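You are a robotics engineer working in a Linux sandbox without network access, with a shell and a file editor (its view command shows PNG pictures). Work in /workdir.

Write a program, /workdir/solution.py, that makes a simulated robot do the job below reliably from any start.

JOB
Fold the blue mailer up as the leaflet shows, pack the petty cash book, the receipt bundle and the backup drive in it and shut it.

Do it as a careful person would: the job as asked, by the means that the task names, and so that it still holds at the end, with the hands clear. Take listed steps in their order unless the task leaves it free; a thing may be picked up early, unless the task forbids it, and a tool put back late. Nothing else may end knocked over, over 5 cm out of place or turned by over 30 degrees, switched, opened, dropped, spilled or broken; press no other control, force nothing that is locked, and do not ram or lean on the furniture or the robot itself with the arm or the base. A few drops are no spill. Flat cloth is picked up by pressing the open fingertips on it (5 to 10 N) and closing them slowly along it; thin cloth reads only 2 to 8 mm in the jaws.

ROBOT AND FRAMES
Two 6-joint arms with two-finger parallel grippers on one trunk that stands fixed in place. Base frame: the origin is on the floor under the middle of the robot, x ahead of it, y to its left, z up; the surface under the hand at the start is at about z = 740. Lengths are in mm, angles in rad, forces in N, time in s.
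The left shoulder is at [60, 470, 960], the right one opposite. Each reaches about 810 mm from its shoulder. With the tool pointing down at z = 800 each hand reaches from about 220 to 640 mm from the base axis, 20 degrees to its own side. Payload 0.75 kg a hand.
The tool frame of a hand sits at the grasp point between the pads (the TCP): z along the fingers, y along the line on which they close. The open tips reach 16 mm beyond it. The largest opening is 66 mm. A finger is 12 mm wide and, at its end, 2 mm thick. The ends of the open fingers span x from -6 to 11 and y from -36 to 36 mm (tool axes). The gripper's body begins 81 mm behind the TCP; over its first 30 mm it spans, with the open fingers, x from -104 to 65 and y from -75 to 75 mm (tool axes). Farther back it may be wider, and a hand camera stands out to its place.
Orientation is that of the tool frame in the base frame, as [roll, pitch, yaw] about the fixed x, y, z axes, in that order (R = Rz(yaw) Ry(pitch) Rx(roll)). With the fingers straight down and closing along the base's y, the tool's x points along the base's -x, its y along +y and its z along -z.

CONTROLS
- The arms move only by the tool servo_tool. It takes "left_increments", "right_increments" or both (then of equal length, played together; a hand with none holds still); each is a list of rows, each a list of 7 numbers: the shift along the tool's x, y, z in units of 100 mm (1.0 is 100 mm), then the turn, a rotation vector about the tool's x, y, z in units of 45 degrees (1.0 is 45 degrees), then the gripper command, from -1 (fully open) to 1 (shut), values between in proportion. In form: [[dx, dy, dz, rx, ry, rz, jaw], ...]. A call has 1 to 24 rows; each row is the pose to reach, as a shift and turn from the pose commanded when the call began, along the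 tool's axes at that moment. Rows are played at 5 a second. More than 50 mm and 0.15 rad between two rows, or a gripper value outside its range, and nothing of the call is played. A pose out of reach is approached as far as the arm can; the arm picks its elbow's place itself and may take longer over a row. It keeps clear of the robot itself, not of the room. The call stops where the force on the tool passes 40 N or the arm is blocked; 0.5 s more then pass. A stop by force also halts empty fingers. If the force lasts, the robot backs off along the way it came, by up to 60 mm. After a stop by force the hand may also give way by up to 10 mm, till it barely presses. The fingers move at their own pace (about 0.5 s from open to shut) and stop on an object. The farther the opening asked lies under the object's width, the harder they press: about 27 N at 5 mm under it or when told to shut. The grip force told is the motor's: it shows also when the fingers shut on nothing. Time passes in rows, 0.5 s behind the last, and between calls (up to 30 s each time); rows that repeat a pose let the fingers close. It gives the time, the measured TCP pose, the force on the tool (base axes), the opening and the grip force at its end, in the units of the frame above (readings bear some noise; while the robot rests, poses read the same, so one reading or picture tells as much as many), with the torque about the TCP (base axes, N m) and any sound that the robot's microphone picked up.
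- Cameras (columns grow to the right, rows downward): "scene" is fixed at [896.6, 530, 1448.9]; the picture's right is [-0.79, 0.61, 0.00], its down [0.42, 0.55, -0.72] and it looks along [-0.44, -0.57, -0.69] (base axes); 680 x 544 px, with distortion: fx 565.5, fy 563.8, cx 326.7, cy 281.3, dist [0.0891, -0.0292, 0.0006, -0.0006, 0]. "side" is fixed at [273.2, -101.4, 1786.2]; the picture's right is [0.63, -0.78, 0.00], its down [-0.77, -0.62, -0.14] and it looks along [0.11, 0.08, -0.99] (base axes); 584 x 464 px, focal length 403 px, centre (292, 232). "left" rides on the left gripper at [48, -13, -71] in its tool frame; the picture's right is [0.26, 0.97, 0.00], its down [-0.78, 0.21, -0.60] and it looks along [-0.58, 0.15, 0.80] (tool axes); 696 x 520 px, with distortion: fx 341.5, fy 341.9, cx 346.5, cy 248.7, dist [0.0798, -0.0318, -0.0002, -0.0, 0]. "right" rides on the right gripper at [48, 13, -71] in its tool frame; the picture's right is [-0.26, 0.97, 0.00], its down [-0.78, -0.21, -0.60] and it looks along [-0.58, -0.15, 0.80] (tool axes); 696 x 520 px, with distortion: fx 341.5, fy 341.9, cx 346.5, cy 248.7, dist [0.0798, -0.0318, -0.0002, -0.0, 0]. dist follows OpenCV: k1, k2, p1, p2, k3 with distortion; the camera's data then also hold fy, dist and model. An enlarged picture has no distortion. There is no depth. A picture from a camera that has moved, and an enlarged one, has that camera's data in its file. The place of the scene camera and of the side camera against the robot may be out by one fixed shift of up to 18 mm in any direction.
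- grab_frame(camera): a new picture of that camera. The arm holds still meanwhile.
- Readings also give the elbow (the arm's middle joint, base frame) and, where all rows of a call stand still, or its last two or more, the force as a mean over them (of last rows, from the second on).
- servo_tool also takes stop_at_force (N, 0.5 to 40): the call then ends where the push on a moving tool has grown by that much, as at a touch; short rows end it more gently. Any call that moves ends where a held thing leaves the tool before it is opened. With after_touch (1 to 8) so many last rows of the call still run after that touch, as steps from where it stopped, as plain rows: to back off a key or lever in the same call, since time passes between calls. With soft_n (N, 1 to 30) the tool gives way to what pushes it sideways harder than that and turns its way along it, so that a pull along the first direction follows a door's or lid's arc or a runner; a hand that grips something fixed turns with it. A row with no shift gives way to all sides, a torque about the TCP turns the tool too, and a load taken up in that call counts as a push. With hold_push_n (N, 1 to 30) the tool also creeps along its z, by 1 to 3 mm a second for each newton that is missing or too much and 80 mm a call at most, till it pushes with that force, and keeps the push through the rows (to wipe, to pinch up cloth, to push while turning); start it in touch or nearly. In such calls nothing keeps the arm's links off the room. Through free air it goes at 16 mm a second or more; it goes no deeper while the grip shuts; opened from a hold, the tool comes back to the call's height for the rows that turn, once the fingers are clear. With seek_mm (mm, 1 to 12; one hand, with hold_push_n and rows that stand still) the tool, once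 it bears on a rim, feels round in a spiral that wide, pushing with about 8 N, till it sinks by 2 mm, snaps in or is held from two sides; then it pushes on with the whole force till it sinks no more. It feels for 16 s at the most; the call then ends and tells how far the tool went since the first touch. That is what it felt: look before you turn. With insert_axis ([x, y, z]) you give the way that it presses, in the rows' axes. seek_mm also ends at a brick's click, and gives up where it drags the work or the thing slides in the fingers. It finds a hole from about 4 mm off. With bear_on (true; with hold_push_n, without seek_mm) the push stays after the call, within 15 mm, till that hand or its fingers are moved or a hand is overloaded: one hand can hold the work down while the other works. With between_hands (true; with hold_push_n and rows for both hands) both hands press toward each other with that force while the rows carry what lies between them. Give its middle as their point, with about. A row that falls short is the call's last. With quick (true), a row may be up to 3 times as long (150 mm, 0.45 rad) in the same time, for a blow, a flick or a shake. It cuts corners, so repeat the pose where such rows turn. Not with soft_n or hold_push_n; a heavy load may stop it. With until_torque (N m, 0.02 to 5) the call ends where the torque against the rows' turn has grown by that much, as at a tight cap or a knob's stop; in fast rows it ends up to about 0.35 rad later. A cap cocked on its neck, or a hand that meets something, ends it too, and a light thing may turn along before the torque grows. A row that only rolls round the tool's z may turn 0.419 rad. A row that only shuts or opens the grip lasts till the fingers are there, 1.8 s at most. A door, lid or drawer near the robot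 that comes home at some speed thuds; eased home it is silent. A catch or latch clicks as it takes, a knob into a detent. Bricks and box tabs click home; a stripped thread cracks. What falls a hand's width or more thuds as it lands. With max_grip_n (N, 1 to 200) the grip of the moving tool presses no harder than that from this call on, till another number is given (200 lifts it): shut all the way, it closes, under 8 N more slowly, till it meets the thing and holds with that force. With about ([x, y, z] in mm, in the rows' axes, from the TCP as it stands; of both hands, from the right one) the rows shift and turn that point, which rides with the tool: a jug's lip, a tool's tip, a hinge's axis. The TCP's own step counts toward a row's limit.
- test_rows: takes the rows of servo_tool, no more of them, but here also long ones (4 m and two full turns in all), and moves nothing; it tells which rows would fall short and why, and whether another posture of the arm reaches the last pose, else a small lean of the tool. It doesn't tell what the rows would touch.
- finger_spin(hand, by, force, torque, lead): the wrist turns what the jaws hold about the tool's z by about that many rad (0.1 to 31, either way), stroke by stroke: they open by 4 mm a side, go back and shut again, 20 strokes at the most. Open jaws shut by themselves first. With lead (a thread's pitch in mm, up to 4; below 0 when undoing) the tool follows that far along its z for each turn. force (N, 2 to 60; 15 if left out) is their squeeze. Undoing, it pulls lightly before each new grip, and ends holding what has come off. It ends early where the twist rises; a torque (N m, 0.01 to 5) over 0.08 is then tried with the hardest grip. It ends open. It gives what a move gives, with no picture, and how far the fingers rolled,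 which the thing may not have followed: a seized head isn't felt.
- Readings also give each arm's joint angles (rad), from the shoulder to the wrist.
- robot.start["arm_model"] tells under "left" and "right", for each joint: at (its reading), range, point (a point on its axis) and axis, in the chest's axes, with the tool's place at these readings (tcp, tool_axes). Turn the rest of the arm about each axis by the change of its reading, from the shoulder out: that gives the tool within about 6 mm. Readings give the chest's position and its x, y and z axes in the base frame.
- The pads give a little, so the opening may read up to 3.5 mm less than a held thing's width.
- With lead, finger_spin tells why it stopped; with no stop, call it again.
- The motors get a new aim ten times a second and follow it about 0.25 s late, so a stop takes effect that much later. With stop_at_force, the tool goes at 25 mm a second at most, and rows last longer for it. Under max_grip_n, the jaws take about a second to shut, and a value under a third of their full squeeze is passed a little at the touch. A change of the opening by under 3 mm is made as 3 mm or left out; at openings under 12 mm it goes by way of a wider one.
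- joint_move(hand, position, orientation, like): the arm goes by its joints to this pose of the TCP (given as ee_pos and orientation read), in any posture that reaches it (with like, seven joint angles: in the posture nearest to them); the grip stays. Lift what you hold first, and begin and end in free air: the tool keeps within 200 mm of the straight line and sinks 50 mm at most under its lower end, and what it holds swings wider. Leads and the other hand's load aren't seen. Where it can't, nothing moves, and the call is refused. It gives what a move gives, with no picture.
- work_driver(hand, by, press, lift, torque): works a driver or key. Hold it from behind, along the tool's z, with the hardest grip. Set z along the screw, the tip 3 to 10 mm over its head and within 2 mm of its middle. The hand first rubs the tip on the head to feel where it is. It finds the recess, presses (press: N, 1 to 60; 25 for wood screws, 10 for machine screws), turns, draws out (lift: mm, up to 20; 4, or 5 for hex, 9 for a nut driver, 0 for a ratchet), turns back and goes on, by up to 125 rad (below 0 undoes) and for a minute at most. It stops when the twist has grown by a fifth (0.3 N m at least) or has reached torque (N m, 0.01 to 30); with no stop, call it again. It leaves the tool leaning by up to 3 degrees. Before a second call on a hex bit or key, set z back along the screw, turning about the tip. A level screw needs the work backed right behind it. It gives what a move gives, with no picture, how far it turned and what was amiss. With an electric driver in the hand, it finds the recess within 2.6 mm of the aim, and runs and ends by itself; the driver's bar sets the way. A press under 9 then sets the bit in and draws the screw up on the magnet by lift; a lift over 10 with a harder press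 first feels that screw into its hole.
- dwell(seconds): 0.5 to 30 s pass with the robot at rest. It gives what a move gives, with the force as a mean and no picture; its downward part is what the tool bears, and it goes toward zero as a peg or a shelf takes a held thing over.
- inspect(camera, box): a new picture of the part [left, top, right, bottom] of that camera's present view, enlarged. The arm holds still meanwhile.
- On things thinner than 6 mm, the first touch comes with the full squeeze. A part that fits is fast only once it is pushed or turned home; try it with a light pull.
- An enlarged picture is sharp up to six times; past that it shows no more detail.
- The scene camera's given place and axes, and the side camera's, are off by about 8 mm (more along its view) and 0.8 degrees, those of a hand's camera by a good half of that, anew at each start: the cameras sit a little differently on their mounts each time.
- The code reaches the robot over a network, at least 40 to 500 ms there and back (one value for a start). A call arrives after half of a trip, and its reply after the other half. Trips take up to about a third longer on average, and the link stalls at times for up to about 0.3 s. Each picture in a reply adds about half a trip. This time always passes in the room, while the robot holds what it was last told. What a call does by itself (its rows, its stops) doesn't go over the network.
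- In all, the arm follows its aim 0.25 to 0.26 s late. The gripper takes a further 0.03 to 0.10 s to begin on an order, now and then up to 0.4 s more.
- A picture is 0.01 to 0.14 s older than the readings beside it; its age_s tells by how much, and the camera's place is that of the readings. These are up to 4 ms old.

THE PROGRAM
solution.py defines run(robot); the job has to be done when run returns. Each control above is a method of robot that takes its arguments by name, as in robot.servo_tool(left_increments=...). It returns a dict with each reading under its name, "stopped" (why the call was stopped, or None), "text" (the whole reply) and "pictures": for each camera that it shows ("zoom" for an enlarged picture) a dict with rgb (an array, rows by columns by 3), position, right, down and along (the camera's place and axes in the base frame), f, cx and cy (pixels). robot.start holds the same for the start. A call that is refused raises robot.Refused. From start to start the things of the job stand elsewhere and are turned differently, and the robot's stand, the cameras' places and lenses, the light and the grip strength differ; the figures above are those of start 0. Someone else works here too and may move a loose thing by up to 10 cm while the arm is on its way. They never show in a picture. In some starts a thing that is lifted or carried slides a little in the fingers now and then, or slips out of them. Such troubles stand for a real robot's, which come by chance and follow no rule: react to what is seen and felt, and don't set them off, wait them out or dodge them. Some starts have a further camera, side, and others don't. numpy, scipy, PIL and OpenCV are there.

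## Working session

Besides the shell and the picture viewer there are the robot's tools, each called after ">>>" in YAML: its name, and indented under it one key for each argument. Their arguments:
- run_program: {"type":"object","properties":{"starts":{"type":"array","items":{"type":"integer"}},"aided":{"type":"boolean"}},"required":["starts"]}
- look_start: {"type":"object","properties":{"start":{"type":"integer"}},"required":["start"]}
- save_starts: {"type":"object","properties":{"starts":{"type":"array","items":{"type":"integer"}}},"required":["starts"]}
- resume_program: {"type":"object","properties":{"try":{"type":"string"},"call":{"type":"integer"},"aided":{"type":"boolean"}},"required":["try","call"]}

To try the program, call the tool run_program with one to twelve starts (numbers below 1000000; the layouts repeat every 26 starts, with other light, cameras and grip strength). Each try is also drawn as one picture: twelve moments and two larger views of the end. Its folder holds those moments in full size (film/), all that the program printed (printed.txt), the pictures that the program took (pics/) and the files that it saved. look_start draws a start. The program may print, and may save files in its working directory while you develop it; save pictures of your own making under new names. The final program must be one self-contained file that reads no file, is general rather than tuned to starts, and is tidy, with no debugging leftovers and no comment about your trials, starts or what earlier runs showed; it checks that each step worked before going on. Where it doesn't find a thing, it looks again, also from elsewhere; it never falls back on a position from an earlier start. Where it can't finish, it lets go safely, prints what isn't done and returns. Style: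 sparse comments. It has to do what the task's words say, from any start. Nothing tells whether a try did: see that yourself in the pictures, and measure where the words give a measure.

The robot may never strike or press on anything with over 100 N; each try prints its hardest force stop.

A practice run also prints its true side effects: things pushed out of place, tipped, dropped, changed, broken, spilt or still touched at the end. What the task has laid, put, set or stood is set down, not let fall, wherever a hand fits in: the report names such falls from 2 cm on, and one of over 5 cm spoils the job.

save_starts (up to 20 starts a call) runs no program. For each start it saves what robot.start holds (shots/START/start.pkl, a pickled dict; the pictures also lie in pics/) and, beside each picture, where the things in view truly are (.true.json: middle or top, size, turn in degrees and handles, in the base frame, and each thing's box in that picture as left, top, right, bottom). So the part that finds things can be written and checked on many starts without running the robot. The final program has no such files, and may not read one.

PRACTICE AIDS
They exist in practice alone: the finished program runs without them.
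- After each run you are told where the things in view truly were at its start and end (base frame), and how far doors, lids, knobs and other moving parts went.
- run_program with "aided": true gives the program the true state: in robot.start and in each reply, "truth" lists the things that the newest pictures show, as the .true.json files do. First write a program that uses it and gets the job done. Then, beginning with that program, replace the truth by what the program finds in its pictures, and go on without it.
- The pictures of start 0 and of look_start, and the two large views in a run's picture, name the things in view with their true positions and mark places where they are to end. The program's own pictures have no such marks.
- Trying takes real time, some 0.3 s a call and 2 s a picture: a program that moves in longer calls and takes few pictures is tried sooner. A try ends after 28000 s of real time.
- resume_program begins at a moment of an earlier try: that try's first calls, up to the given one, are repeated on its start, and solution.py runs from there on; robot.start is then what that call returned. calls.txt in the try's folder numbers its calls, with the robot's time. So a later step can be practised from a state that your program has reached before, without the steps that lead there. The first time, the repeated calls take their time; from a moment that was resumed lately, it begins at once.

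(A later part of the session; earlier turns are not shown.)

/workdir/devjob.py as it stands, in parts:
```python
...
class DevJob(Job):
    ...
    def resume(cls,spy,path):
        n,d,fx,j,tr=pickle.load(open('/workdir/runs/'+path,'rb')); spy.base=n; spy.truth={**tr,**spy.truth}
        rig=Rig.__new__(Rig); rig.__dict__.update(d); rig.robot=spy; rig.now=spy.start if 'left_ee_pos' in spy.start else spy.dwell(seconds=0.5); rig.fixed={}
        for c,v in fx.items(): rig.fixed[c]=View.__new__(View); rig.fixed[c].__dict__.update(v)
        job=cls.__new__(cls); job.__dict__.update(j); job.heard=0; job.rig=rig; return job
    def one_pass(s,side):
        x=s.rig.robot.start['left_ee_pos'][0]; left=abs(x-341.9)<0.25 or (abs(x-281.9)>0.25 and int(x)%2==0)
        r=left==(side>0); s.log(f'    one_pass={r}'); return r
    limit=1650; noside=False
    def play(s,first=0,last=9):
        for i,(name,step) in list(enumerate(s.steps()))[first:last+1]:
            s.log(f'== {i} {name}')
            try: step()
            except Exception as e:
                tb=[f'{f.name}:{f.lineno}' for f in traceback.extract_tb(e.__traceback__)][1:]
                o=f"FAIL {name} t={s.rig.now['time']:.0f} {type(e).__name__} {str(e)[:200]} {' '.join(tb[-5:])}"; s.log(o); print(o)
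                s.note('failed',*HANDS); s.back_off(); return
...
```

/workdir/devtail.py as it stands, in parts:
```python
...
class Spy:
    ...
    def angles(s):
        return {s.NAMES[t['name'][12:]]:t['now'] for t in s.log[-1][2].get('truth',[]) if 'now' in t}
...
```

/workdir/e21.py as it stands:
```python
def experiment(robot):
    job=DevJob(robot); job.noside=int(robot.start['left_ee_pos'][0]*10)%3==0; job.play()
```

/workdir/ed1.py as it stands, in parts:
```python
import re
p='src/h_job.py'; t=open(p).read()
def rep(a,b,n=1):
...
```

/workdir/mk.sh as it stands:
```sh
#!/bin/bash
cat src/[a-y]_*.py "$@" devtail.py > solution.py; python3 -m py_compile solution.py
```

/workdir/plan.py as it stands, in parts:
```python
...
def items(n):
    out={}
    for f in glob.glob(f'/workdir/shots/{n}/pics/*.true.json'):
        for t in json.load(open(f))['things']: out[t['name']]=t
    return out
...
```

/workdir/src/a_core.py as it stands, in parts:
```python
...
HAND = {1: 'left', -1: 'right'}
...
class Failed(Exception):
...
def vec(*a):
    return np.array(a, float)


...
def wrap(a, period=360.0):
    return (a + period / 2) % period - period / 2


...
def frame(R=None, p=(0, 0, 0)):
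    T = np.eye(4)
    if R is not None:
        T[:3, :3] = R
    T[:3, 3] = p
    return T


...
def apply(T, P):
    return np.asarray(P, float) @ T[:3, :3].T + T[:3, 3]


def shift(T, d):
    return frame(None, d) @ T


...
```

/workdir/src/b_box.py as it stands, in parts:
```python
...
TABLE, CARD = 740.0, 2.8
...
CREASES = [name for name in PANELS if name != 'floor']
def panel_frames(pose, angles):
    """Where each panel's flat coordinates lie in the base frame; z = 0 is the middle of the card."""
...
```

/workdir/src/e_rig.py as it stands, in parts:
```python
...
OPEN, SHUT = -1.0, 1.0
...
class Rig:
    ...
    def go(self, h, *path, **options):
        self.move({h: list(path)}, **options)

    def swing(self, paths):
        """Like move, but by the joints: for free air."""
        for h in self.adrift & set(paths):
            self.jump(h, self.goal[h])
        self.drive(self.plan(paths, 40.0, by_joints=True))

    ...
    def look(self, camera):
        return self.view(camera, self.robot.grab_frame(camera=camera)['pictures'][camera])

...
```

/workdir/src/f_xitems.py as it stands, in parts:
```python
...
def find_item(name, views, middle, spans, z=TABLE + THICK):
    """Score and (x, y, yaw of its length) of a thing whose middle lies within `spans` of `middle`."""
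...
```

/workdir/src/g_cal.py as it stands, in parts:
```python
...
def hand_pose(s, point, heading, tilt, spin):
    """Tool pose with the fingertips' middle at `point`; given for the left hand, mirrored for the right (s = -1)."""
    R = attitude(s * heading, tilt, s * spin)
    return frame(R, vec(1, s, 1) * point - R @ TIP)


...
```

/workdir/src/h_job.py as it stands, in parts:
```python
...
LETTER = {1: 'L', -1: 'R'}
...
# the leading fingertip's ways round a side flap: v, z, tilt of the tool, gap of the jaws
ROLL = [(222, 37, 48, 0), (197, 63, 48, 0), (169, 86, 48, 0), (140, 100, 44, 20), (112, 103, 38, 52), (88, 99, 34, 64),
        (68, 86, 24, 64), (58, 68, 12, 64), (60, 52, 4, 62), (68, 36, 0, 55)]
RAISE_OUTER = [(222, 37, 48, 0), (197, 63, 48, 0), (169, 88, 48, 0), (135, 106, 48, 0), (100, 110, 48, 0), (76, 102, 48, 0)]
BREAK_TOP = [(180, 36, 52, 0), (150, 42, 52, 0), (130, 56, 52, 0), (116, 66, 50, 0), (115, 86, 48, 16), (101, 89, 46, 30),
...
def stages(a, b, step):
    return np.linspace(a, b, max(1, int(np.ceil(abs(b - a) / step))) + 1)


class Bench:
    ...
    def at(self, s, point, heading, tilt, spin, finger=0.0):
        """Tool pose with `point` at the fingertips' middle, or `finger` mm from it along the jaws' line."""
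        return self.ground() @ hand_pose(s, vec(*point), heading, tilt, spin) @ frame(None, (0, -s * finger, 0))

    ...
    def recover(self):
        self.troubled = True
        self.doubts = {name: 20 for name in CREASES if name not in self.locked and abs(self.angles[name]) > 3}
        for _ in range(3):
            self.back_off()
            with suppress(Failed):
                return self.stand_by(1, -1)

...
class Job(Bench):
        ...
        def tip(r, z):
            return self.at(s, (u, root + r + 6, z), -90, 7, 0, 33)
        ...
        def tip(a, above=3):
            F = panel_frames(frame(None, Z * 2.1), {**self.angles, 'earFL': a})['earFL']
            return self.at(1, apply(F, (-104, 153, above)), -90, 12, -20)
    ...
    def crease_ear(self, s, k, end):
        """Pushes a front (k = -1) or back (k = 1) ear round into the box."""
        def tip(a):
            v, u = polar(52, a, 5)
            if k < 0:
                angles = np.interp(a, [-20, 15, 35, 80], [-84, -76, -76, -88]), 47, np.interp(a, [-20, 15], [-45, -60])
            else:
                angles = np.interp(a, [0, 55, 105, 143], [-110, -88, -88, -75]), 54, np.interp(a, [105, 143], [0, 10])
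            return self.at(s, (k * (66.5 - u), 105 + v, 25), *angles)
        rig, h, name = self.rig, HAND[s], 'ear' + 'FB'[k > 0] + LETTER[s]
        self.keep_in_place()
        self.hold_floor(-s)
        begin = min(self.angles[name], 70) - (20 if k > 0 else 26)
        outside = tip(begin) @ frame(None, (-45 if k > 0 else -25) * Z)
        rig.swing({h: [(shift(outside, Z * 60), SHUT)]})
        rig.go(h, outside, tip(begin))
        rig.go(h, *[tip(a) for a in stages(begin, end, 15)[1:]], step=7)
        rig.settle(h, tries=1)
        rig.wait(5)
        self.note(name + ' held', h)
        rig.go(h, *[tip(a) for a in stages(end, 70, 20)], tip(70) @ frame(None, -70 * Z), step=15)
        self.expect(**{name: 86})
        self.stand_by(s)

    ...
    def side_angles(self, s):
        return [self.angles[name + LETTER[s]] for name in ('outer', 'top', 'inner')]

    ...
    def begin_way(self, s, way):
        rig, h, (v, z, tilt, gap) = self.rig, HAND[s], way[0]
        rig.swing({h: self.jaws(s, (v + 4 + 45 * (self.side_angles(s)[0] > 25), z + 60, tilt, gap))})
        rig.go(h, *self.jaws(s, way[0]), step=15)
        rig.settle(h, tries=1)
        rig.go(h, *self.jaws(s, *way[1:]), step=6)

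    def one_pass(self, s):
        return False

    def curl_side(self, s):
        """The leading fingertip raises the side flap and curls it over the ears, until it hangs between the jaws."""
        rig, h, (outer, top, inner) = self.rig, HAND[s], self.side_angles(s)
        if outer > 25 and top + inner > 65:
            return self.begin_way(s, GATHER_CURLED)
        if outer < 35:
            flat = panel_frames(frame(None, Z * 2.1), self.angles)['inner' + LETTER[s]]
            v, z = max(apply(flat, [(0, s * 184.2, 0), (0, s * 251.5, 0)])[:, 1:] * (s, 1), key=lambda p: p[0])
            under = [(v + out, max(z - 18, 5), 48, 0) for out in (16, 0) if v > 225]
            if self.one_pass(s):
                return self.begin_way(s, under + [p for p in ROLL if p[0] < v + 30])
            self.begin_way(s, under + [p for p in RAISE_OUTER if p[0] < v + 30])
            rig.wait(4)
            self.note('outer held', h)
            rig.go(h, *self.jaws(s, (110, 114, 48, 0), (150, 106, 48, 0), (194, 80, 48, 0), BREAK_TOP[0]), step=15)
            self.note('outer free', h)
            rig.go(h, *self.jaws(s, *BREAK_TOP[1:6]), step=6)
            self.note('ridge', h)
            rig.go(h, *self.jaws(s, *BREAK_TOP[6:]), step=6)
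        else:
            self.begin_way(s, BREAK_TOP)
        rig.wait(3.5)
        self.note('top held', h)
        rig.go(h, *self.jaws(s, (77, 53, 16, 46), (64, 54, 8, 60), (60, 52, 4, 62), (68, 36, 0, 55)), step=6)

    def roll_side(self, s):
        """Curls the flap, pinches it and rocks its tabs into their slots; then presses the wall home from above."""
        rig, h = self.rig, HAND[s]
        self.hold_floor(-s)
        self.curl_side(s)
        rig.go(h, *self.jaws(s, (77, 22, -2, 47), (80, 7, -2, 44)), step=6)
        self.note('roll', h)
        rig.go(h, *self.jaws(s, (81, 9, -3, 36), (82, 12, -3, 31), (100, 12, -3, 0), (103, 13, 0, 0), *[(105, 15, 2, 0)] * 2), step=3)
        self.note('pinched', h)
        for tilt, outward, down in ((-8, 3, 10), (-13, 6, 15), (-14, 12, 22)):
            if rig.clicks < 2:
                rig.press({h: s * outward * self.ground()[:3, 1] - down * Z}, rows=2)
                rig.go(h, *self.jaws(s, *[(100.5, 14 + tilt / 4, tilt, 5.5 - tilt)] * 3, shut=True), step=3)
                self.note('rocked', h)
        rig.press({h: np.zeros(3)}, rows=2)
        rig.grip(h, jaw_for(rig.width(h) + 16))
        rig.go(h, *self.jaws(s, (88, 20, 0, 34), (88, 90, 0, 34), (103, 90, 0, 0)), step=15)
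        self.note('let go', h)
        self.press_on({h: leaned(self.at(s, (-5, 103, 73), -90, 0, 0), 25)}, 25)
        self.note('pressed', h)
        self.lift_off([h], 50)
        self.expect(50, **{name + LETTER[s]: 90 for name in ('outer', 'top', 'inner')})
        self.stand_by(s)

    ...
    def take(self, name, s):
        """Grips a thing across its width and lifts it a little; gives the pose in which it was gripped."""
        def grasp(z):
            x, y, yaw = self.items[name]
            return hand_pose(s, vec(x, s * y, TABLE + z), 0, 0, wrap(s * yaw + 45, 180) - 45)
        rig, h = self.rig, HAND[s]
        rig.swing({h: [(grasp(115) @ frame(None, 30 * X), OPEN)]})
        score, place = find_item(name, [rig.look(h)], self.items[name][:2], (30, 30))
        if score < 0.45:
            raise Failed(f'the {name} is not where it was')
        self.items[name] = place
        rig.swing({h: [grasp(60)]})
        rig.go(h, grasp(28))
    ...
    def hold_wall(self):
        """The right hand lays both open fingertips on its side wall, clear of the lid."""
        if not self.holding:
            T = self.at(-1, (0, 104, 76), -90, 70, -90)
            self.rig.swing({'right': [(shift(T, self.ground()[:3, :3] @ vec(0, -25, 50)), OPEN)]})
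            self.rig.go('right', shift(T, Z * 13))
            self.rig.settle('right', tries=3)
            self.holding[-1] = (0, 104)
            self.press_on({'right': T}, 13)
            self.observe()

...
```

```bash
cd /workdir; cp -r src src_v3; python3 - <<'EOF'
import re
p='src/h_job.py'; s=open(p).read()
def rep(a,b,n=1):
    global s
    assert s.count(a)==n,(a,s.count(a))
    s=s.replace(a,b)
rep("""ROLL = [(222, 37, 48, 0), (197, 63, 48, 0), (169, 86, 48, 0), (140, 100, 44, 20), (112, 103, 38, 52), (88, 99, 34, 64),
        (68, 86, 24, 64), (58, 68, 12, 64), (60, 52, 4, 62), (68, 36, 0, 55)]
""","")
rep("""    def one_pass(self, s):
        return False

""","")
rep("""            if self.one_pass(s):
                return self.begin_way(s, under + [p for p in ROLL if p[0] < v + 30])
""","")
rep("((-8, 3, 10), (-13, 6, 15), (-14, 12, 22))","((-8, 3, 10), (-13, 6, 15))")
rep("""        rig, h, (outer, top, inner) = self.rig, HAND[s], self.side_angles(s)
        if outer > 25""","""        rig, h, (outer, top, inner) = self.rig, HAND[s], self.side_angles(s)
        self.doubts.update({name + LETTER[s]: 50 for name in ('outer', 'top', 'inner')})
        if outer > 25""")
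rep("""        self.doubts = {name: 20 for name in CREASES if name not in self.locked and abs(self.angles[name]) > 3}
""","""        self.doubts = {**{name: 20 for name in CREASES if name not in self.locked and abs(self.angles[name]) > 3}, **self.doubts}
""")
rep("""            T = self.at(-1, (0, 104, 76), -90, 70, -90)""","""            T = self.at(-1, (0, 106, 76), -90, 70, -90)""")
rep("self.holding[-1] = (0, 104)","self.holding[-1] = (0, 106)")
rep("""                angles = np.interp(a, [-20, 15, 35, 80], [-84, -76, -76, -88]), 47, np.interp(a, [-20, 15], [-45, -60])
""","""                angles = np.interp(a, [-20, 15, 35, 80], [-84, -76, -76, -88]), 47, np.interp(a, [-20, 15], [-80, -60])
""")
rep("""        begin = min(self.angles[name], 70) - (20 if k > 0 else 26)
        outside = tip(begin) @ frame(None, (-45 if k > 0 else -25) * Z)
        rig.swing({h: [(shift(outside, Z * 60), SHUT)]})
        rig.go(h, outside, tip(begin))
        rig.go(h, *[tip(a) for a in stages(begin, end, 15)[1:]], step=7)
""","""        ear = min(self.angles[name], 70)
        begin = ear - (20 + 0.7 * max(88 - self.angles['back'], 0) if k > 0 else 26)
        entry = tip(begin)
        if k < 0 and ear < 25:  # from the front, so that the finger's flank passes the ear's end
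            u, v, _ = apply(panel_frames(np.eye(4), self.angles)[name], (-110, s * 167.5, 0))
            entry, begin = self.at(s, (u - 28, s * v - 14, 25), -87, 47, -85), ear + 12
        outside = entry @ frame(None, (-45 if k > 0 else -25) * Z)
        rig.swing({h: [(shift(outside, Z * 60), SHUT)]})
        rig.go(h, outside, entry)
        rig.go(h, *[tip(a) for a in stages(begin, end, 15)], step=7)
""")
rep("""        def grasp(z):
            x, y, yaw = self.items[name]
            return hand_pose(s, vec(x, s * y, TABLE + z), 0, 0, wrap(s * yaw + 45, 180) - 45)
        rig, h = self.rig, HAND[s]
        rig.swing({h: [(grasp(115) @ frame(None, 30 * X), OPEN)]})
        score, place = find_item(name, [rig.look(h)], self.items[name][:2], (30, 30))
        if score < 0.45:
            raise Failed(f'the {name} is not where it was')
        self.items[name] = place
        rig.swing""","""        def grasp(z, spin=None):
            x, y, yaw = self.items[name]
            return hand_pose(s, vec(x, s * y, TABLE + z), 0, 0, wrap((s * yaw if spin is None else spin) + 45, 180) - 45)
        rig, h, looks = self.rig, HAND[s], []
        for spin in (None, s * self.items[name][2] + 90, 130, -40):  # a lamp's glare may hide it from one side
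            rig.swing({h: [(grasp(115, spin) @ frame(None, 30 * X), OPEN)]})
            looks.append(find_item(name, [rig.look(h)], self.items[name][:2], (30, 30)))
            if looks[-1][0] >= 0.5:
                break
        score, place = max(looks, key=lambda look: look[0])
        if score < 0.42:
            raise Failed(f'the {name} is not where it was')
        self.items[name] = place
        rig.swing""")
open(p,'w').write(s)
p='devjob.py'; s=open(p).read()
i=s.index("    def one_pass"); j=s.index("    limit=1650")
s=s[:i]+s[j:]
open(p,'w').write(s)
EOF
cat e22.py; cat dry.py; cat corner.py; cat cl.py
```

```text
def experiment(robot):
    job=DevJob(robot); job.get_ready(); rig=job.rig; out=[]
    for name in THINGS[::-1]:
        x,y,yaw=job.items[name]; s=1 if y>0 else -1; h=HAND[s]; sc=[]
        for spin in (-40,0,45,90,130):
            try:
                rig.swing({h:[(hand_pose(s,vec(x,s*y,TABLE+115),0,0,spin)@frame(None,30*X),OPEN)]})
            except Failed as e: sc.append('X'); continue
            v=rig.look(h); score,place=find_item(name,[v],(x,y),(30,30)); t=robot.truth[name]
            out.append((name,spin,v,job.items[name],t)); sc.append(f'{score:.2f}')
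        job.look_out([h]); print(name,job.items[name].round(),*sc)
    pickle.dump([(n,sp,v.__dict__,p,t) for n,sp,v,p,t in out],open('hover.pkl','wb'))
import os; os.environ['OPENBLAS_NUM_THREADS']='1'
from dev import *
from scipy.spatial import ConvexHull
import inspect as insp
NAMES=['fA','fB','rail','d405','bridge','cam','neck','upper','fore','fore2','wrist']
def plate2(o):
    g=np.stack(np.meshgrid(np.arange(o[:,0].min(),o[:,0].max(),12),np.arange(o[:,1].min(),o[:,1].max(),12)),-1).reshape(-1,2)
    g=g[inside(o,g)]; return np.vstack([np.c_[g,np.zeros(len(g))],rim_samples(o,5)[0]])
PL2={n:plate2(p[3]) for n,p in PANELS.items()}
EQ=lambda H: np.unique(ConvexHull(H).equations.round(5),axis=0)
def dense(H): return np.linspace(H[:,None],H[None],5).reshape(-1,3)
def gap(A,B):
    if np.linalg.norm(A.mean(0)-B.mean(0))>260: return 99
    f=lambda A,B:(dense(B)@(e:=EQ(A))[:,:3].T+e[:,3]).max(1).min()
    return min(f(A,B),f(B,A))
class Fake:
    def __init__(s):
        s.cmd={h:rest_pose(SIDE[h]) for h in HANDS}; s.w={h:66. for h in HANDS}; s.t=0; s.n=0; s.job=None; s.q={h:solve_arm(SIDE[h],s.cmd[h]) for h in HANDS}
        s.start={**s.reply(),'pictures':{}}; s.on=True
    def reply(s):
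        r={'stopped':None,'text':'','time':s.t}
        for h in HANDS:
            T=s.cmd[h]; r.update({h+'_ee_pos':T[:3,3],h+'_orientation':Rotation.from_matrix(T[:3,:3]).as_euler('xyz'),h+'_joint angles':np.insert(s.q[h]*joint_signs(SIDE[h]),2,0),h+'_force':[0,0,0],h+'_gripper_width':max(s.w[h],1.8)})
        return r
    def dwell(s,seconds): s.t+=seconds+0.6; s.n+=1; return s.reply()
    def joint_move(s,hand,position,orientation,like):
        s.cmd[hand]=frame(Rotation.from_euler('xyz',orientation).as_matrix(),position); s.q[hand]=solve_arm(SIDE[hand],s.cmd[hand]); s.t+=2.5; return s.reply()
    def servo_tool(s,**k):
        T0=dict(s.cmd); hs=[h for h in HANDS if h+'_increments' in k]; n=len(k[hs[0]+'_increments']); s.t+=0.75+0.2*n; s.n+=1; worst={}
        def rec(key,d,lim):
            if d<lim: worst[key]=min(worst.get(key,99),round(d))
        j=s.job
        if s.on and j.place is not None:
            F=panel_frames(on_table(*j.place),j.angles); P=[(m,apply(F[m],PL2[m])) for m in PANELS]; allP=np.vstack([p for m,p in P]); lab=sum([[m]*len(p) for m,p in P],[])
        for i in range(n):
            for h in hs:
                r=np.array(k[h+'_increments'][i]); s.cmd[h]=T0[h]@frame(rot(r[3:6]*np.pi/4),r[:3]*100); s.w[h]=33*(1-r[6]); s.q[h]=solve_arm(SIDE[h],s.cmd[h],s.q[h])
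            if not s.on or (n-1-i)%2: continue
            HH={h:arm_hulls(SIDE[h],s.q[h],s.w[h]) for h in HANDS}
            for h in hs:
                q=s.q[h]; m=np.degrees(np.minimum(q-Q_LOW,Q_HIGH-q)); rec(f'{h[0]}.j{m.argmin()}',m.min(),9); rec(h[0]+'.sing',np.degrees(q[4]),14)
                for nm,H in zip(NAMES,HH[h]):
                    if nm=='upper': continue
                    lo=H[H[:,2]<885]
                    if len(lo): rec(f'{h[0]}.{nm}-BEAM',lo[:,0].min()-195,3)
                    if nm not in('fA','fB'): rec(f'{h[0]}.{nm}-TABLE',H[:,2].min()-TABLE,14)
                    if j.place is not None and nm!='fore':
                        e=EQ(H); d=(allP@e[:,:3].T+e[:,3]).max(1); a=d.argmin()
                        if nm in('fA','fB'):
                            if 'swing' in [f.function for f in insp.stack(0)[:6]]: rec(f'{h[0]}.f-{lab[a]}',d[a]-1.4,8)
                        else: rec(f'{h[0]}.{nm}-{lab[a]}',d[a]-1.4,8)
            if np.linalg.norm(s.cmd['left'][:3,3]-s.cmd['right'][:3,3])<330:
                for na,A in zip(NAMES,HH['left']):
                    for nb,B in zip(NAMES,HH['right']):
                        if 'upper' not in(na,nb): rec(f'HH {na}-{nb}',gap(A,B),18)
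        if worst:
            st=[f'{f.function}:{f.lineno}' for f in insp.stack(0) if f.filename.endswith(('h_job.py','g_cal.py'))]
            print(f'{s.t:.0f}',' '.join(st[:2]),' '.join(f'{k}={v}' for k,v in worst.items()))
        return s.reply()
import builtins
import dev
dev.slack=lambda s,q:(np.zeros(6),np.zeros(6))
dev.STIFFNESS=STIFFNESS*1e6
class Dry(Job):
    force=None
    def observe(s):
        for k in s.doubts:
            if k=='wingL' and s.angles[k]==6: s.angles[k]=11
            if k=='outerL' or k=='outerR': s.rig.clicks=2
            if k[:4]=='earB' and s.angles[k]>80: s.angles['back']=80
        s.doubts={}
        if s.force: s.stand_by(*[k for k in (1,-1) if k not in s.holding],vantage=s.force)
    def drag(s,paths,force,step):
        loc=insp.stack(0)[1].frame.f_locals; Job.drag(s,paths,force,step)
        for n in loc.get('names',[]): s.items[n]=vec(*loc['spots'][n][1],s.items[n][2])
    def locate(s,names):
        for n in range(3): s.look_out(HANDS,n)
        return []
    def carries(s,h): return True
    def note(s,*a): pass
    def mark(s,*a): pass
Fake.Refused=ZeroDivisionError
if __name__=='__main__':
    n=int(sys.argv[1]); o={}
    for f in glob.glob(f'shots/{n}/pics/*.true.json'):
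        for t in json.load(open(f))['things']: o[t['name']]=t
    f=Fake(); j=f.job=Dry(f); b=o['blue mailer']; j.place=vec(*b['centre'][:2],b['yaw']+90)
    j.items={k:vec(*o[k]['centre'][:2],o[k]['yaw']+90) for k in THINGS}
    dev.calibrate=lambda rig:j.place; dev.find_item=lambda name,*a:(1,j.items[name]); j.rig.look=lambda c:None
    want=[int(a) for a in sys.argv[2].split(',')] if len(sys.argv)>2 else range(10); force=sys.argv[3] if len(sys.argv)>3 else None
    for i,(name,step) in enumerate(j.steps()):
        f.on=i in want
        if f.on: print('==',i,name,round(f.t),f.n)
        if i==1: j.observe=lambda:(Dry.observe(j),setattr(j,'force',force))
        step()
        if i==max(want): break
    print('time',f.t,f.n)
import sys,itertools,traceback,collections
from dry import *
import dry,dev
def run(place,stage,angles=None):
    f=Fake(); f.on=len(sys.argv)>3; j=f.job=Dry(f); j.place=vec(*place); j.items={k:vec(300,440,90) for k in THINGS}
    dev.find_item=lambda name,*a:(1,j.items[name]); j.rig.look=lambda c:None
    worst={}
    orig=j.rig.solve
    def solve(h,T,near):
        q=solve_arm(SIDE[h],T,near)
        st=[x for x in insp.stack(0) if x.filename.endswith('h_job.py')]
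        key=' '.join(f'{x.function}:{x.lineno}' for x in st[:2])
        if q is None: worst[(key,'reach')]=-1; raise Failed('short '+key)
        m=np.degrees(np.minimum(q-Q_LOW,Q_HIGH-q))
        if m.min()<7: k=(key,f'{h[0]}j{m.argmin()}'); worst[k]=min(worst.get(k,99),round(m.min(),1))
        return q
    j.rig.solve=solve
    j.shift_blank=lambda *a:None
    on=f.on; f.on=False; j.stand_by(1,-1); f.on=on
    if stage==1: j.see_to('b',lambda:j.angles['back']>38,j.start_back_wall,(7.5,))
    else:
        j.angles.update(back=52,wingL=16)
        for name,step in j.steps()[1:]: step()
    return worst
if __name__=='__main__':
    stage=int(sys.argv[1]); P,L=(FIRST_PLACE,eval(sys.argv[2])) if stage==1 else (WORK_PLACE,eval(sys.argv[2]))
    allw={}
    for c in [(0,0,0)]+list(itertools.product((-.6,.6),repeat=3))+[tuple(k*e) for e in np.eye(3,dtype=int).tolist() for e in [np.array(e)] for k in(1,-1)]:
        if len(sys.argv)>3: print('CORNER',c)
        try: w=run(P+np.multiply(c,L),stage)
        except Failed as e: print(c,e); continue
        for k,v in w.items(): allw.setdefault(k,{})[c]=v
    for k,v in allw.items(): print(k,'nominal',v.get((0,0,0)),'worst',min(v.values()),min(v,key=v.get))
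from dry import *
def plate3(o,st=5):
    g=np.stack(np.meshgrid(np.arange(o[:,0].min(),o[:,0].max(),st),np.arange(o[:,1].min(),o[:,1].max(),st)),-1).reshape(-1,2)
    g=g[inside(o,g)]; return np.vstack([np.c_[g,np.zeros(len(g))],rim_samples(o,3)[0]])
PL3={n:plate3(p[3]) for n,p in PANELS.items()}
def J(place=WORK_PLACE):
    j=Dry(Fake()); j.place=vec(*place); return j
def clear(j,s,T,w,angles,lim=10,skip=()):
    """clearances of hand s at pose T to panels, table, beam, joints"""
    q=solve_arm(s,T); out={}
    if q is None: return {'reach':-99}
    m=np.degrees(np.minimum(q-Q_LOW,Q_HIGH-q))
    if m.min()<10: out[f'j{m.argmin()}']=round(m.min())
    if np.degrees(q[4])<14: out['sing']=round(np.degrees(q[4]))
    F=panel_frames(on_table(*j.place),angles)
    for nm,H in zip(NAMES,arm_hulls(s,q,w)):
        if nm in('upper','fore'): continue
        lo=H[H[:,2]<885]
        if len(lo) and lo[:,0].min()-195<lim: out[nm+'-BEAM']=round(lo[:,0].min()-195)
        if H[:,2].min()-TABLE<lim: out[nm+'-TABLE']=round(H[:,2].min()-TABLE)
        e=EQ(H)
        for p in PANELS:
            if p in skip: continue
            d=(apply(F[p],PL3[p])@e[:,:3].T+e[:,3]).max(1).min()-1.4
            if d<lim: out[f'{nm}-{p}']=round(d)
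    return out
def hh(s,T,w,T2,w2,lim=18):
    A,B=arm_hulls(s,solve_arm(s,T),w),arm_hulls(-s,solve_arm(-s,T2),w2); out={}
    for na,a in zip(NAMES,A):
        for nb,b in zip(NAMES,B):
            if 'upper' not in(na,nb) and (d:=gap(a,b))<lim: out[f'HH{na}-{nb}']=round(d)
    return out
def fmt(d): return ' '.join(f'{k}={v}' for k,v in d.items())
```

```bash
cd /workdir; cat src/f_xitems.py; grep -n "def hand_pose" -A14 src/*.py
```

```text
# ---------------------------------------------------------------- finding the three things

BOOK, RECEIPTS, DRIVE = 'petty cash book', 'receipt bundle', 'backup drive'
THINGS, THICK = (BOOK, RECEIPTS, DRIVE), 15.0
# patches of each top face: from, to along its length; from, to across it; brightness and redness against the table
LOOKS = {BOOK: [(-56, 56, -28, 28, -0.3, 1.0), (-56, 56, 21, 28, -0.7, 0.15), (14, 35, -17, 13, 0.0, 0.65)],
         RECEIPTS: [(-57.5, 57.5, -28, 28, 0.35, 0.0), (-50, 52, -22, 22, 0.22, 0.0), (-3, 3, -28, 28, 0.0, 0.75)],
         DRIVE: [(-50, 50, -27, 27, -0.9, 0.0), (-17, 17, -21, 21, 0.25, 0.0)]}


def seen_at(view, points):
    """Brightness and redness at points, whether it is blue card, and how much the view of each is worth."""
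    px, depth = view.project(points), apply(inv(view.pose), points)[..., 2]
    distance = np.linalg.norm(points - view.pose[:3, 3], axis=-1)
    steep = (view.pose[2, 3] - points[..., 2]) / distance
    red, green, blue = cv2.split(sample(view.rgb, px))
    tint, _, hidden = cv2.split(sample(view.signs, px))
    good = view.shows(px) & (depth > 0.55 * distance) & (hidden < 0.1) & (steep > 0.4)
    return (np.stack([np.log(red + green + blue + 30), np.log((red + 10) / (green + 10))], -1),
            (tint > 0.22) & (blue > 45), good * np.minimum(view.focal[0] / np.maximum(depth, 40), 1.2) ** 2 * steep ** 4)


def from_above(views, middle, spans, cell, z):
    """Brightness and redness at height z, merged over the views; the table and the blue card count as zero."""
    def grid(spans, cell):
        axes = [m + np.arange(-int(a / cell), int(a / cell) + 1) * cell for m, a in zip(middle, spans)]
        return np.stack(np.meshgrid(*axes, [z], indexing='ij'), -1)[:, :, 0]
    points, around = grid(spans, cell), grid(np.maximum(spans, 200), 6)
    total, weights = np.zeros((*points.shape[:2], 2)), np.full(points.shape[:2], 1e-6)
    for view in views:
        signs, card, weight = seen_at(view, around)
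        table = signs[(weight > 0) & ~card]
        if len(table) > 100:
            signs, card, weight = seen_at(view, points)
            total += (signs - np.median(table, 0)) * (weight * ~card)[..., None]
            weights += weight
    return points, np.clip(total / weights[..., None], (-1.2, -0.6), (0.7, 1.2)).astype(np.float32)


def match_item(name, picture, cell, yaws):
    """The best match of a thing's look: score, row and column of its middle, yaw."""
    half = int(68 / cell)
    size = (2 * half + 1,) * 2
    span = np.arange(-half, half + 1) * cell
    x, y = np.meshgrid(span, span, indexing='ij')
    energy = (cv2.blur(picture ** 2, size) - cv2.blur(picture, size) ** 2).sum(-1)[half:-half, half:-half] * x.size
    best = []
    for yaw in yaws:
        a, b, look = x * cosd(yaw) + y * sind(yaw), y * cosd(yaw) - x * sind(yaw), np.zeros((*size, 2))
        for a0, a1, b0, b1, *colour in LOOKS[name]:
            cover = np.clip(np.min([a - a0, a1 - a, b - b0, b1 - b], 0) / cell + 0.5, 0, 1)
            look += (colour - look) * cover[..., None]
        look = (look - look.mean((0, 1))).astype(np.float32)
        own = np.sum(look ** 2)
        score = cv2.matchTemplate(picture, look, cv2.TM_CCORR) / np.sqrt(own * (np.maximum(energy, 0) + 0.15 * own))
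        i, j = np.unravel_index(score.argmax(), score.shape)
        best.append((score[i, j], i + half, j + half, yaw))
    return max(best)


def find_item(name, views, middle, spans, z=TABLE + THICK):
    """Score and (x, y, yaw of its length) of a thing whose middle lies within `spans` of `middle`."""
    yaws = np.arange(0, 360 if name == BOOK else 180, 10)
    for cell in (3.0, 1.0):
        points, picture = from_above(views, middle, np.add(spans, 68), cell, z)
        score, i, j, yaw = match_item(name, picture, cell, yaws)
        middle, spans, yaws = points[i, j, :2], (12, 12), yaw + np.arange(-9, 10, 1.5)
    return score, vec(*middle, yaw)
src/g_cal.py:5:def hand_pose(s, point, heading, tilt, spin):
src/g_cal.py-6-    """Tool pose with the fingertips' middle at `point`; given for the left hand, mirrored for the right (s = -1)."""
src/g_cal.py-7-    R = attitude(s * heading, tilt, s * spin)
src/g_cal.py-8-    return frame(R, vec(1, s, 1) * point - R @ TIP)
src/g_cal.py-9-
src/g_cal.py-10-
src/g_cal.py-11-def rest_pose(s):
src/g_cal.py-12-    return hand_pose(s, (340, 390, 980), -90, 10, -60)
src/g_cal.py-13-
src/g_cal.py-14-
src/g_cal.py-15-# fingertip place (y from the blank's middle), heading, tilt, spin
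src/g_cal.py-16-SURVEY = [((330, 230, 960), -90, 10, -50), ((300, 130, 930), -90, 0, -10), ((290, 40, 860), -70, 25, 10),
src/g_cal.py-17-          ((330, -30, 850), -90, 35, 55), ((400, 40, 900), -90, 30, -60), ((470, 60, 900), -80, 20, -150),
src/g_cal.py-18-          ((480, 190, 880), -130, 15, -170), ((400, 260, 840), -90, 15, -110), ((300, 270, 830), -90, 35, -70),
src/g_cal.py-19-          ((310, 200, 850), 0, 15, -20)]
```

```bash
cd /workdir; ./mk.sh devjob.py e21.py; (time python3 dry.py 11 2,3,5,9) 2>&1 | tail -50 & (python3 corner.py 2 "(16,24,6.5)" 2>&1 | tail -30 > tmp/corner.txt); wait; cat tmp/corner.txt
```

```text
== 2 folding the ears in 342 141
365 crease_ear:473 <lambda>:485 l.d405-wingL=0
367 crease_ear:473 <lambda>:485 l.cam-earFL=1
376 crease_ear:477 <lambda>:485 l.cam-earFL=6 l.d405-wingL=2
390 crease_ear:473 <lambda>:485 l.bridge-wingL=6 l.neck-wingL=8
428 crease_ear:473 <lambda>:485 r.cam-earFR=1
437 crease_ear:477 <lambda>:485 r.cam-earFR=6
450 crease_ear:473 <lambda>:485 r.d405-wingR=6
451 crease_ear:473 <lambda>:485 r.d405-wingR=-1
460 crease_ear:477 <lambda>:485 r.d405-wingR=2
== 3 rolling the right side in 464 183
471 push_back_wall:419 square_walls:493 r.d405-wingR=-2 r.rail-wingR=-3 r.bridge-wingR=6
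474 push_back_wall:424 square_walls:493 r.rail-wingR=-2 r.d405-wingR=1 r.bridge-wingR=7
521 begin_way:519 curl_side:533 r.rail-TABLE=12
527 begin_way:521 curl_side:533 r.rail-TABLE=12
546 curl_side:540 roll_side:551 r.sing=11
558 roll_side:554 attempt:590 HH rail-rail=14
562 roll_side:559 attempt:590 HH rail-rail=15
563 roll_side:558 attempt:590 HH rail-rail=15
565 roll_side:559 attempt:590 r.rail-front=5 HH rail-rail=8
566 roll_side:561 attempt:590 r.rail-front=5 HH rail-rail=8
567 roll_side:562 attempt:590 r.rail-front=5 HH rail-rail=8
== 5 packing the petty cash book 705 283
728 put_in:641 <lambda>:670 r.rail-lid=3
729 put_in:643 <lambda>:670 r.rail-lid=2
730 put_in:653 <lambda>:670 r.rail-lid=2
734 put_in:654 <lambda>:670 r.rail-lid=3
== 9 shutting the lid 825 335
868 shut_lid:771 see_to:153 l.cam-tuck=7
871 shut_lid:771 see_to:153 l.rail-tuck=-5
time 898.9500000000008 363

real	0m7.210s
user	0m6.898s
sys	0m0.113s
('press_on:191 hold:212', 'rj5') nominal None worst 5.0 (-0.6, -0.6, -0.6)
('push_back_wall:419 crease_back_wall:431', 'lj1') nominal None worst 0.1 (0.6, -0.6, -0.6)
('lift_off:197 let_go:217', 'rj5') nominal None worst 6.1 (-0.6, -0.6, -0.6)
('crease_ear:472 <lambda>:485', 'lj1') nominal None worst 1.0 (np.int64(0), np.int64(0), np.int64(-1))
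('crease_ear:473 <lambda>:485', 'lj1') nominal None worst 1.0 (np.int64(0), np.int64(0), np.int64(-1))
('crease_ear:472 <lambda>:485', 'rj1') nominal None worst -0.3 (np.int64(0), np.int64(0), np.int64(1))
('crease_ear:473 <lambda>:485', 'rj1') nominal None worst -0.3 (np.int64(0), np.int64(0), np.int64(1))
('push_back_wall:418 crease_back_wall:431', 'lj1') nominal None worst 2.6 (np.int64(0), np.int64(0), np.int64(-1))
('put_in:641 <lambda>:670', 'lj1') nominal None worst 5.6 (np.int64(0), np.int64(-1), np.int64(0))
('put_in:643 <lambda>:670', 'lj1') nominal None worst 4.2 (np.int64(0), np.int64(-1), np.int64(0))
('put_in:654 <lambda>:670', 'lj1') nominal None worst 5.8 (np.int64(0), np.int64(-1), np.int64(0))
```

```bash
cd /workdir; sed -n 450,481p src/h_job.py; head -20 dev.py; mv src src_new; cp -r src_v3 src; python3 dry.py 11 2 | head -20; rm -rf src; mv src_new src
```

```text
        self.hold(s, (-12, 55), (-90, 10, -180), 20)

    def crease_ear(self, s, k, end):
        """Pushes a front (k = -1) or back (k = 1) ear round into the box."""
        def tip(a):
            v, u = polar(52, a, 5)
            if k < 0:
                angles = np.interp(a, [-20, 15, 35, 80], [-84, -76, -76, -88]), 47, np.interp(a, [-20, 15], [-80, -60])
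            else:
                angles = np.interp(a, [0, 55, 105, 143], [-110, -88, -88, -75]), 54, np.interp(a, [105, 143], [0, 10])
            return self.at(s, (k * (66.5 - u), 105 + v, 25), *angles)
        rig, h, name = self.rig, HAND[s], 'ear' + 'FB'[k > 0] + LETTER[s]
        self.keep_in_place()
        self.hold_floor(-s)
        ear = min(self.angles[name], 70)
        begin = ear - (20 + 0.7 * max(88 - self.angles['back'], 0) if k > 0 else 26)
        entry = tip(begin)
        if k < 0 and ear < 25:  # from the front, so that the finger's flank passes the ear's end
            u, v, _ = apply(panel_frames(np.eye(4), self.angles)[name], (-110, s * 167.5, 0))
            entry, begin = self.at(s, (u - 28, s * v - 14, 25), -87, 47, -85), ear + 12
        outside = entry @ frame(None, (-45 if k > 0 else -25) * Z)
        rig.swing({h: [(shift(outside, Z * 60), SHUT)]})
        rig.go(h, outside, entry)
        rig.go(h, *[tip(a) for a in stages(begin, end, 15)], step=7)
        rig.settle(h, tries=1)
        rig.wait(5)
        self.note(name + ' held', h)
        rig.go(h, *[tip(a) for a in stages(end, 70, 20)], tip(70) @ frame(None, -70 * Z), step=15)
        self.expect(**{name: 86})
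        self.stand_by(s)

    def fold_ears(self, sides=(1, -1)):
import glob,json,pickle,os,sys
import numpy as np
for f in sorted(glob.glob('/workdir/src/[a-y]_*.py')): exec(compile(open(f).read(),f,'exec'))
np.set_printoptions(suppress=True,linewidth=200,precision=2)
from mont import mont
POSES={int(k):v for k,v in json.load(open('/workdir/poses.json')).items()}
def pic(f):
    c=json.load(open(f.replace('.png','.json'))); c['rgb']=cv2.imread(f)[...,::-1]; return c
def rundir(n): return glob.glob(f'/workdir/runs/{int(n):03d}_*')[0] if str(n).isdigit() else glob.glob(f'/workdir/runs/*{n}')[0]
def bgr(v): return np.ascontiguousarray(v.rgb[...,::-1].astype(np.uint8))
def drawbox(im,v,pose,ang,sc=1,col=(0,255,255)):
    F=panel_frames(pose,ang)
    for n,p in PANELS.items():
        o=p[3]; o=np.vstack([np.linspace(a,b,6) for a,b in zip(o,np.roll(o,-1,0))])
        P=apply(F[n],np.c_[o,np.full(len(o),0)])
        if (apply(inv(v.pose),P)[:,2]<10).any(): continue
        px=(v.project(P)+0.5)*sc-0.5
        cv2.polylines(im,[(px*8).astype(np.int32)],True,col,1,cv2.LINE_AA,3)
    return im
def fitcam(v,pose,reaches=(30,20,12,6,3,3)):
== 2 folding the ears in 342 141
365 crease_ear:470 <lambda>:482 l.d405-wingL=0
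367 crease_ear:470 <lambda>:482 l.cam-earFL=1
376 crease_ear:474 <lambda>:482 l.cam-earFL=6 l.d405-wingL=2
388 crease_ear:470 <lambda>:482 l.rail-wingL=8
390 crease_ear:470 <lambda>:482 l.bridge-wingL=6 l.neck-wingL=8
428 crease_ear:470 <lambda>:482 r.cam-earFR=1
437 crease_ear:474 <lambda>:482 r.cam-earFR=6
450 crease_ear:470 <lambda>:482 r.d405-wingR=4
451 crease_ear:470 <lambda>:482 r.d405-wingR=-1
460 crease_ear:474 <lambda>:482 r.d405-wingR=2
time 463.4000000000001 183
```

```bash
cd /workdir; ./mk.sh devjob.py e21.py; df -h /workdir | tail -1; ls runs | tail -5
```

```text
/dev/vda        252G  3.1G   79G   4% /
051_start41
052_start11
052_start13
052_start16
052_start26
```

>>> run_program:
  starts: [52,29,30,60,37,38,40,41,42,69,44,19]
  aided: true

```text
start 52: the program ran to its end; ended at 1153 s after 832 calls; force stops 0; side effects: none; picture: runs/053_start52/film.png
truly, at the start (base frame, mm): blue mailer middle [327.0, 29.0, 741.0], turned -94.0 degrees; petty cash book middle [589.0, -198.0, 748.0], turned 42.0 degrees; blue mailer inside top [331.0, 28.0, 743.0], turned -94.0 degrees; receipt bundle middle [451.0, -220.0, 748.0], turned 59.0 degrees; backup drive middle [578.0, 288.0, 748.0], turned -13.0 degrees; blue mailer right inner wall middle [311.0, -189.0, 741.0], turned to 0.0 degrees (shut 90.0, open 0.0); blue mailer right wall top middle [314.0, -152.0, 741.0], turned to 0.0 degrees (shut 90.0, open 0.0); blue mailer right outer wall middle [317.0, -114.0, 741.0], turned to 0.0 degrees (shut 90.0, open 0.0); blue mailer left front ear middle [238.0, 171.0, 741.0], turned to -0.0 degrees (shut 90.0, open 0.0); blue mailer right front ear middle [218.0, -98.0, 741.0], turned to -0.0 degrees (shut 90.0, open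 0.0); blue mailer left outer wall middle [338.0, 171.0, 741.0], turned to 0.0 degrees (shut 90.0, open 0.0); blue mailer front wall middle [227.0, 36.0, 741.0], turned to 0.0 degrees (shut 90.0, open 0.0); blue mailer right back ear middle [417.0, -113.0, 741.0], turned to 0.0 degrees (shut 90.0, open 0.0); blue mailer left wall top middle [341.0, 209.0, 741.0], turned to 0.0 degrees (shut 90.0, open 0.0); blue mailer left inner wall middle [344.0, 246.0, 741.0], turned to 0.0 degrees (shut 90.0, open 0.0); blue mailer left back ear middle [437.0, 156.0, 741.0], turned to 0.0 degrees (shut 90.0, open 0.0)
truly, at the end (base frame, mm): blue mailer middle [400.0, -1.0, 741.0], turned -95.0 degrees; petty cash book middle [389.0, -13.0, 751.0], turned -4.0 degrees; blue mailer inside top [404.0, -2.0, 743.0], turned -95.0 degrees; receipt bundle middle [390.0, -12.0, 766.0], turned -5.0 degrees; backup drive middle [388.0, 6.0, 781.0], turned -5.0 degrees; blue mailer left wall top middle [409.0, 104.0, 811.0], turned to 90.3 degrees (shut 90.0, open 0.0); blue mailer right wall top middle [390.0, -106.0, 810.0], turned to 91.7 degrees (shut 90.0, open 0.0); blue mailer left front ear middle [372.0, 107.0, 775.0], turned to 89.6 degrees (shut 90.0, open 0.0); blue mailer right front ear middle [353.0, -103.0, 775.0], turned to 89.6 degrees (shut 90.0, open 0.0); blue mailer left lid wing middle [408.0, 94.0, 782.0], turned to 92.1 degrees (shut 90.0, open 0.0); blue mailer left outer wall middle [409.0, 107.0, 776.0], turned to 89.6 degrees (shut 90.0, open 0.0); blue mailer right lid wing middle [391.0, -97.0, 782.0], turned to 92.2 degrees (shut 90.0, open 0.0); blue mailer left inner wall middle [409.0, 100.0, 776.0], turned to 89.1 degrees (shut 90.0, open 0.0);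 blue mailer right outer wall middle [390.0, -109.0, 776.0], turned to 89.6 degrees (shut 90.0, open 0.0); blue mailer right inner wall middle [390.0, -102.0, 776.0], turned to 87.7 degrees (shut 90.0, open 0.0); blue mailer left back ear middle [445.0, 100.0, 774.0], turned to 89.6 degrees (shut 90.0, open 0.0)
truly, parts that move: blue mailer right inner wall turns from 90 (shut) to 0 (open) degrees: 0 at the start, 0 to 112.2 on the way, 87.7 at the end; blue mailer right wall top turns from 90 (shut) to 0 (open) degrees: 0 at the start, 0 to 99.2 on the way, 91.7 at the end; blue mailer right outer wall turns from 90 (shut) to 0 (open) degrees: 0 at the start, 0 to 90.4 on the way, 89.6 at the end; blue mailer left front ear turns from 90 (shut) to 0 (open) degrees: -0 at the start, -46.1 to 144.4 on the way, 89.6 at the end; blue mailer right front ear turns from 90 (shut) to 0 (open) degrees: -0 at the start, -45.9 to 148.7 on the way, 89.6 at the end; blue mailer left outer wall turns from 90 (shut) to 0 (open) degrees: 0 at the start, -0.2 to 90.4 on the way, 89.6 at the end; blue mailer front wall turns from 90 (shut) to 0 (open) degrees: 0 at the start, 0 to 151.5 on the way, 89.3 at the end; blue mailer right back ear turns from 90 (shut) to 0 (open) degrees: 0 at the start, -33.3 to 145.7 on the way, 89.6 at the end
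DONE t=1153 helped 0

start 29: the program ran to its end; ended at 1238 s after 888 calls; force stops 0; side effects: none; picture: runs/053_start29/film.png
truly, at the start (base frame, mm): blue mailer middle [312.0, -56.0, 741.0], turned -57.0 degrees; petty cash book middle [624.0, -260.0, 748.0], turned 1.0 degrees; blue mailer inside top [315.0, -53.0, 743.0], turned -57.0 degrees; receipt bundle middle [436.0, -342.0, 748.0], turned -82.0 degrees; backup drive middle [634.0, 208.0, 748.0], turned 163.0 degrees; blue mailer left back ear middle [323.0, 112.0, 741.0], turned to 0.0 degrees (shut 90.0, open 0.0); blue mailer back wall middle [397.0, -1.0, 741.0], turned to -0.0 degrees (shut 90.0, open 0.0); blue mailer left outer wall middle [235.0, 65.0, 741.0], turned to 0.0 degrees (shut 90.0, open 0.0); blue mailer left lid wing middle [415.0, 157.0, 741.0], turned to 0.0 degrees (shut 90.0, open 0.0); blue mailer left wall top middle [214.0, 97.0, 741.0], turned to 0.0 degrees (shut 90.0, open 0.0); blue mailer lid middle [481.0, 52.0, 741.0], turned to 0.0 degrees (shut 90.0, open 0.0); blue mailer right outer wall middle [389.0, -176.0, 741.0], turned to 0.0 degrees (shut 90.0, open 0.0); blue mailer right wall top middle [409.0, -208.0, 741.0], turned to 0.0 degrees (shut 90.0, open 0.0); blue mailer right front ear middle [300.0, -223.0, 741.0], turned to -0.0 degrees (shut 90.0, open 0.0); blue mailer right inner wall middle [429.0, -239.0, 741.0], turned to 0.0 degrees (shut 90.0, open 0.0); blue mailer left inner wall middle [194.0, 128.0, 741.0], turned to 0.0 degrees (shut 90.0, open 0.0)
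truly, at the end (base frame, mm): blue mailer middle [398.0, 2.0, 741.0], turned -91.0 degrees; petty cash book middle [389.0, -8.0, 751.0], turned -1.0 degrees; blue mailer inside top [402.0, 2.0, 743.0], turned -91.0 degrees; receipt bundle middle [388.0, -9.0, 766.0], turned -2.0 degrees; backup drive middle [385.0, 11.0, 781.0], turned 175.0 degrees; blue mailer left wall top middle [400.0, 107.0, 810.0], turned to 93.7 degrees (shut 90.0, open 0.0); blue mailer right wall top middle [395.0, -103.0, 810.0], turned to 90.6 degrees (shut 90.0, open 0.0); blue mailer left front ear middle [364.0, 108.0, 775.0], turned to 89.6 degrees (shut 90.0, open 0.0); blue mailer right front ear middle [358.0, -102.0, 775.0], turned to 89.6 degrees (shut 90.0, open 0.0); blue mailer left lid wing middle [400.0, 99.0, 782.0], turned to 90.5 degrees (shut 90.0, open 0.0); blue mailer left outer wall middle [400.0, 111.0, 776.0], turned to 89.6 degrees (shut 90.0, open 0.0); blue mailer right lid wing middle [396.0, -94.0, 782.0], turned to 92.6 degrees (shut 90.0, open 0.0); blue mailer right outer wall middle [395.0, -106.0, 776.0], turned to 89.6 degrees (shut 90.0, open 0.0); blue mailer left inner wall middle [400.0, 103.0, 776.0], turned to 85.7 degrees (shut 90.0, open 0.0); blue mailer right inner wall middle [395.0, -99.0, 776.0], turned to 88.8 degrees (shut 90.0, open 0.0); blue mailer left back ear middle [436.0, 106.0, 774.0], turned to 89.6 degrees (shut 90.0, open 0.0)
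truly, parts that move: blue mailer left back ear turns from 90 (shut) to 0 (open) degrees: 0 at the start, -41.1 to 146.4 on the way, 89.6 at the end; blue mailer back wall turns from 90 (shut) to 0 (open) degrees: -0 at the start, -0 to 151.5 on the way, 91 at the end; blue mailer left outer wall turns from 90 (shut) to 0 (open) degrees: 0 at the start, 0 to 90.4 on the way, 89.6 at the end; blue mailer left lid wing turns from 90 (shut) to 0 (open) degrees: 0 at the start, -17.8 to 155.7 on the way, 90.5 at the end; blue mailer left wall top turns from 90 (shut) to 0 (open) degrees: 0 at the start, -1 to 98.3 on the way, 93.7 at the end; blue mailer lid turns from 90 (shut) to 0 (open) degrees: 0 at the start, -2 to 91 on the way, 91 at the end; blue mailer right outer wall turns from 90 (shut) to 0 (open) degrees: 0 at the start, 0 to 90.4 on the way, 89.6 at the end; blue mailer right wall top turns from 90 (shut) to 0 (open) degrees: 0 at the start, 0 to 99.8 on the way, 90.6 at the end
DONE t=1238 helped 0

start 30: the program ran to its end; ended at 1012 s after 716 calls; force stops 0; side effects: none; picture: runs/053_start30/film.png
truly, at the start (base frame, mm): blue mailer middle [277.0, 47.0, 741.0], turned -112.0 degrees; petty cash book middle [635.0, -229.0, 748.0], turned -174.0 degrees; blue mailer inside top [280.0, 45.0, 743.0], turned -112.0 degrees; receipt bundle middle [464.0, -291.0, 748.0], turned -89.0 degrees; backup drive middle [544.0, 246.0, 748.0], turned -127.0 degrees; blue mailer right lid wing middle [417.0, -143.0, 741.0], turned to 0.0 degrees (shut 90.0, open 0.0); blue mailer right back ear middle [318.0, -116.0, 741.0], turned to 0.0 degrees (shut 90.0, open 0.0); blue mailer left outer wall middle [330.0, 180.0,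 741.0], turned to 0.0 degrees (shut 90.0, open 0.0); blue mailer left back ear middle [420.0, 135.0, 741.0], turned to 0.0 degrees (shut 90.0, open 0.0); blue mailer left wall top middle [344.0, 215.0, 741.0], turned to 0.0 degrees (shut 90.0, open 0.0); blue mailer back wall middle [370.0, 9.0, 741.0], turned to -0.0 degrees (shut 90.0, open 0.0); blue mailer left inner wall middle [358.0, 249.0, 741.0], turned to 0.0 degrees (shut 90.0, open 0.0); blue mailer left front ear middle [235.0, 210.0, 741.0], turned to -0.0 degrees (shut 90.0, open 0.0); blue mailer right wall top middle [209.0, -121.0, 741.0], turned to 0.0 degrees (shut 90.0, open 0.0); blue mailer right inner wall middle [195.0, -155.0, 741.0], turned to 0.0 degrees (shut 90.0, open 0.0); blue mailer right outer wall middle [223.0, -86.0, 741.0], turned to 0.0 degrees (shut 90.0, open 0.0)
truly, at the end (base frame, mm): blue mailer middle [400.0, 5.0, 741.0], turned -93.0 degrees; petty cash book middle [388.0, -6.0, 751.0], turned 178.0 degrees; blue mailer inside top [404.0, 5.0, 743.0], turned -93.0 degrees; receipt bundle middle [390.0, -2.0, 766.0], turned -3.0 degrees; backup drive middle [390.0, 18.0, 781.0], turned 179.0 degrees; blue mailer right wall top middle [395.0, -100.0, 810.0], turned to 93.7 degrees (shut 90.0, open 0.0); blue mailer left wall top middle [405.0, 111.0, 810.0], turned to 93.6 degrees (shut 90.0, open 0.0); blue mailer left front ear middle [368.0, 112.0, 775.0], turned to 89.6 degrees (shut 90.0, open 0.0); blue mailer right lid wing middle [396.0, -90.0, 782.0], turned to 94.2 degrees (shut 90.0, open 0.0); blue mailer right outer wall middle [395.0, -103.0, 776.0], turned to 89.6 degrees (shut 90.0, open 0.0); blue mailer left lid wing middle [405.0, 102.0, 782.0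], turned to 91.4 degrees (shut 90.0, open 0.0); blue mailer left outer wall middle [405.0, 114.0, 776.0], turned to 89.6 degrees (shut 90.0, open 0.0); blue mailer right inner wall middle [396.0, -96.0, 776.0], turned to 85.7 degrees (shut 90.0, open 0.0); blue mailer left inner wall middle [405.0, 107.0, 776.0], turned to 85.8 degrees (shut 90.0, open 0.0); blue mailer right back ear middle [431.0, -101.0, 774.0], turned to 89.6 degrees (shut 90.0, open 0.0); blue mailer left back ear middle [441.0, 109.0, 774.0], turned to 89.6 degrees (shut 90.0, open 0.0)
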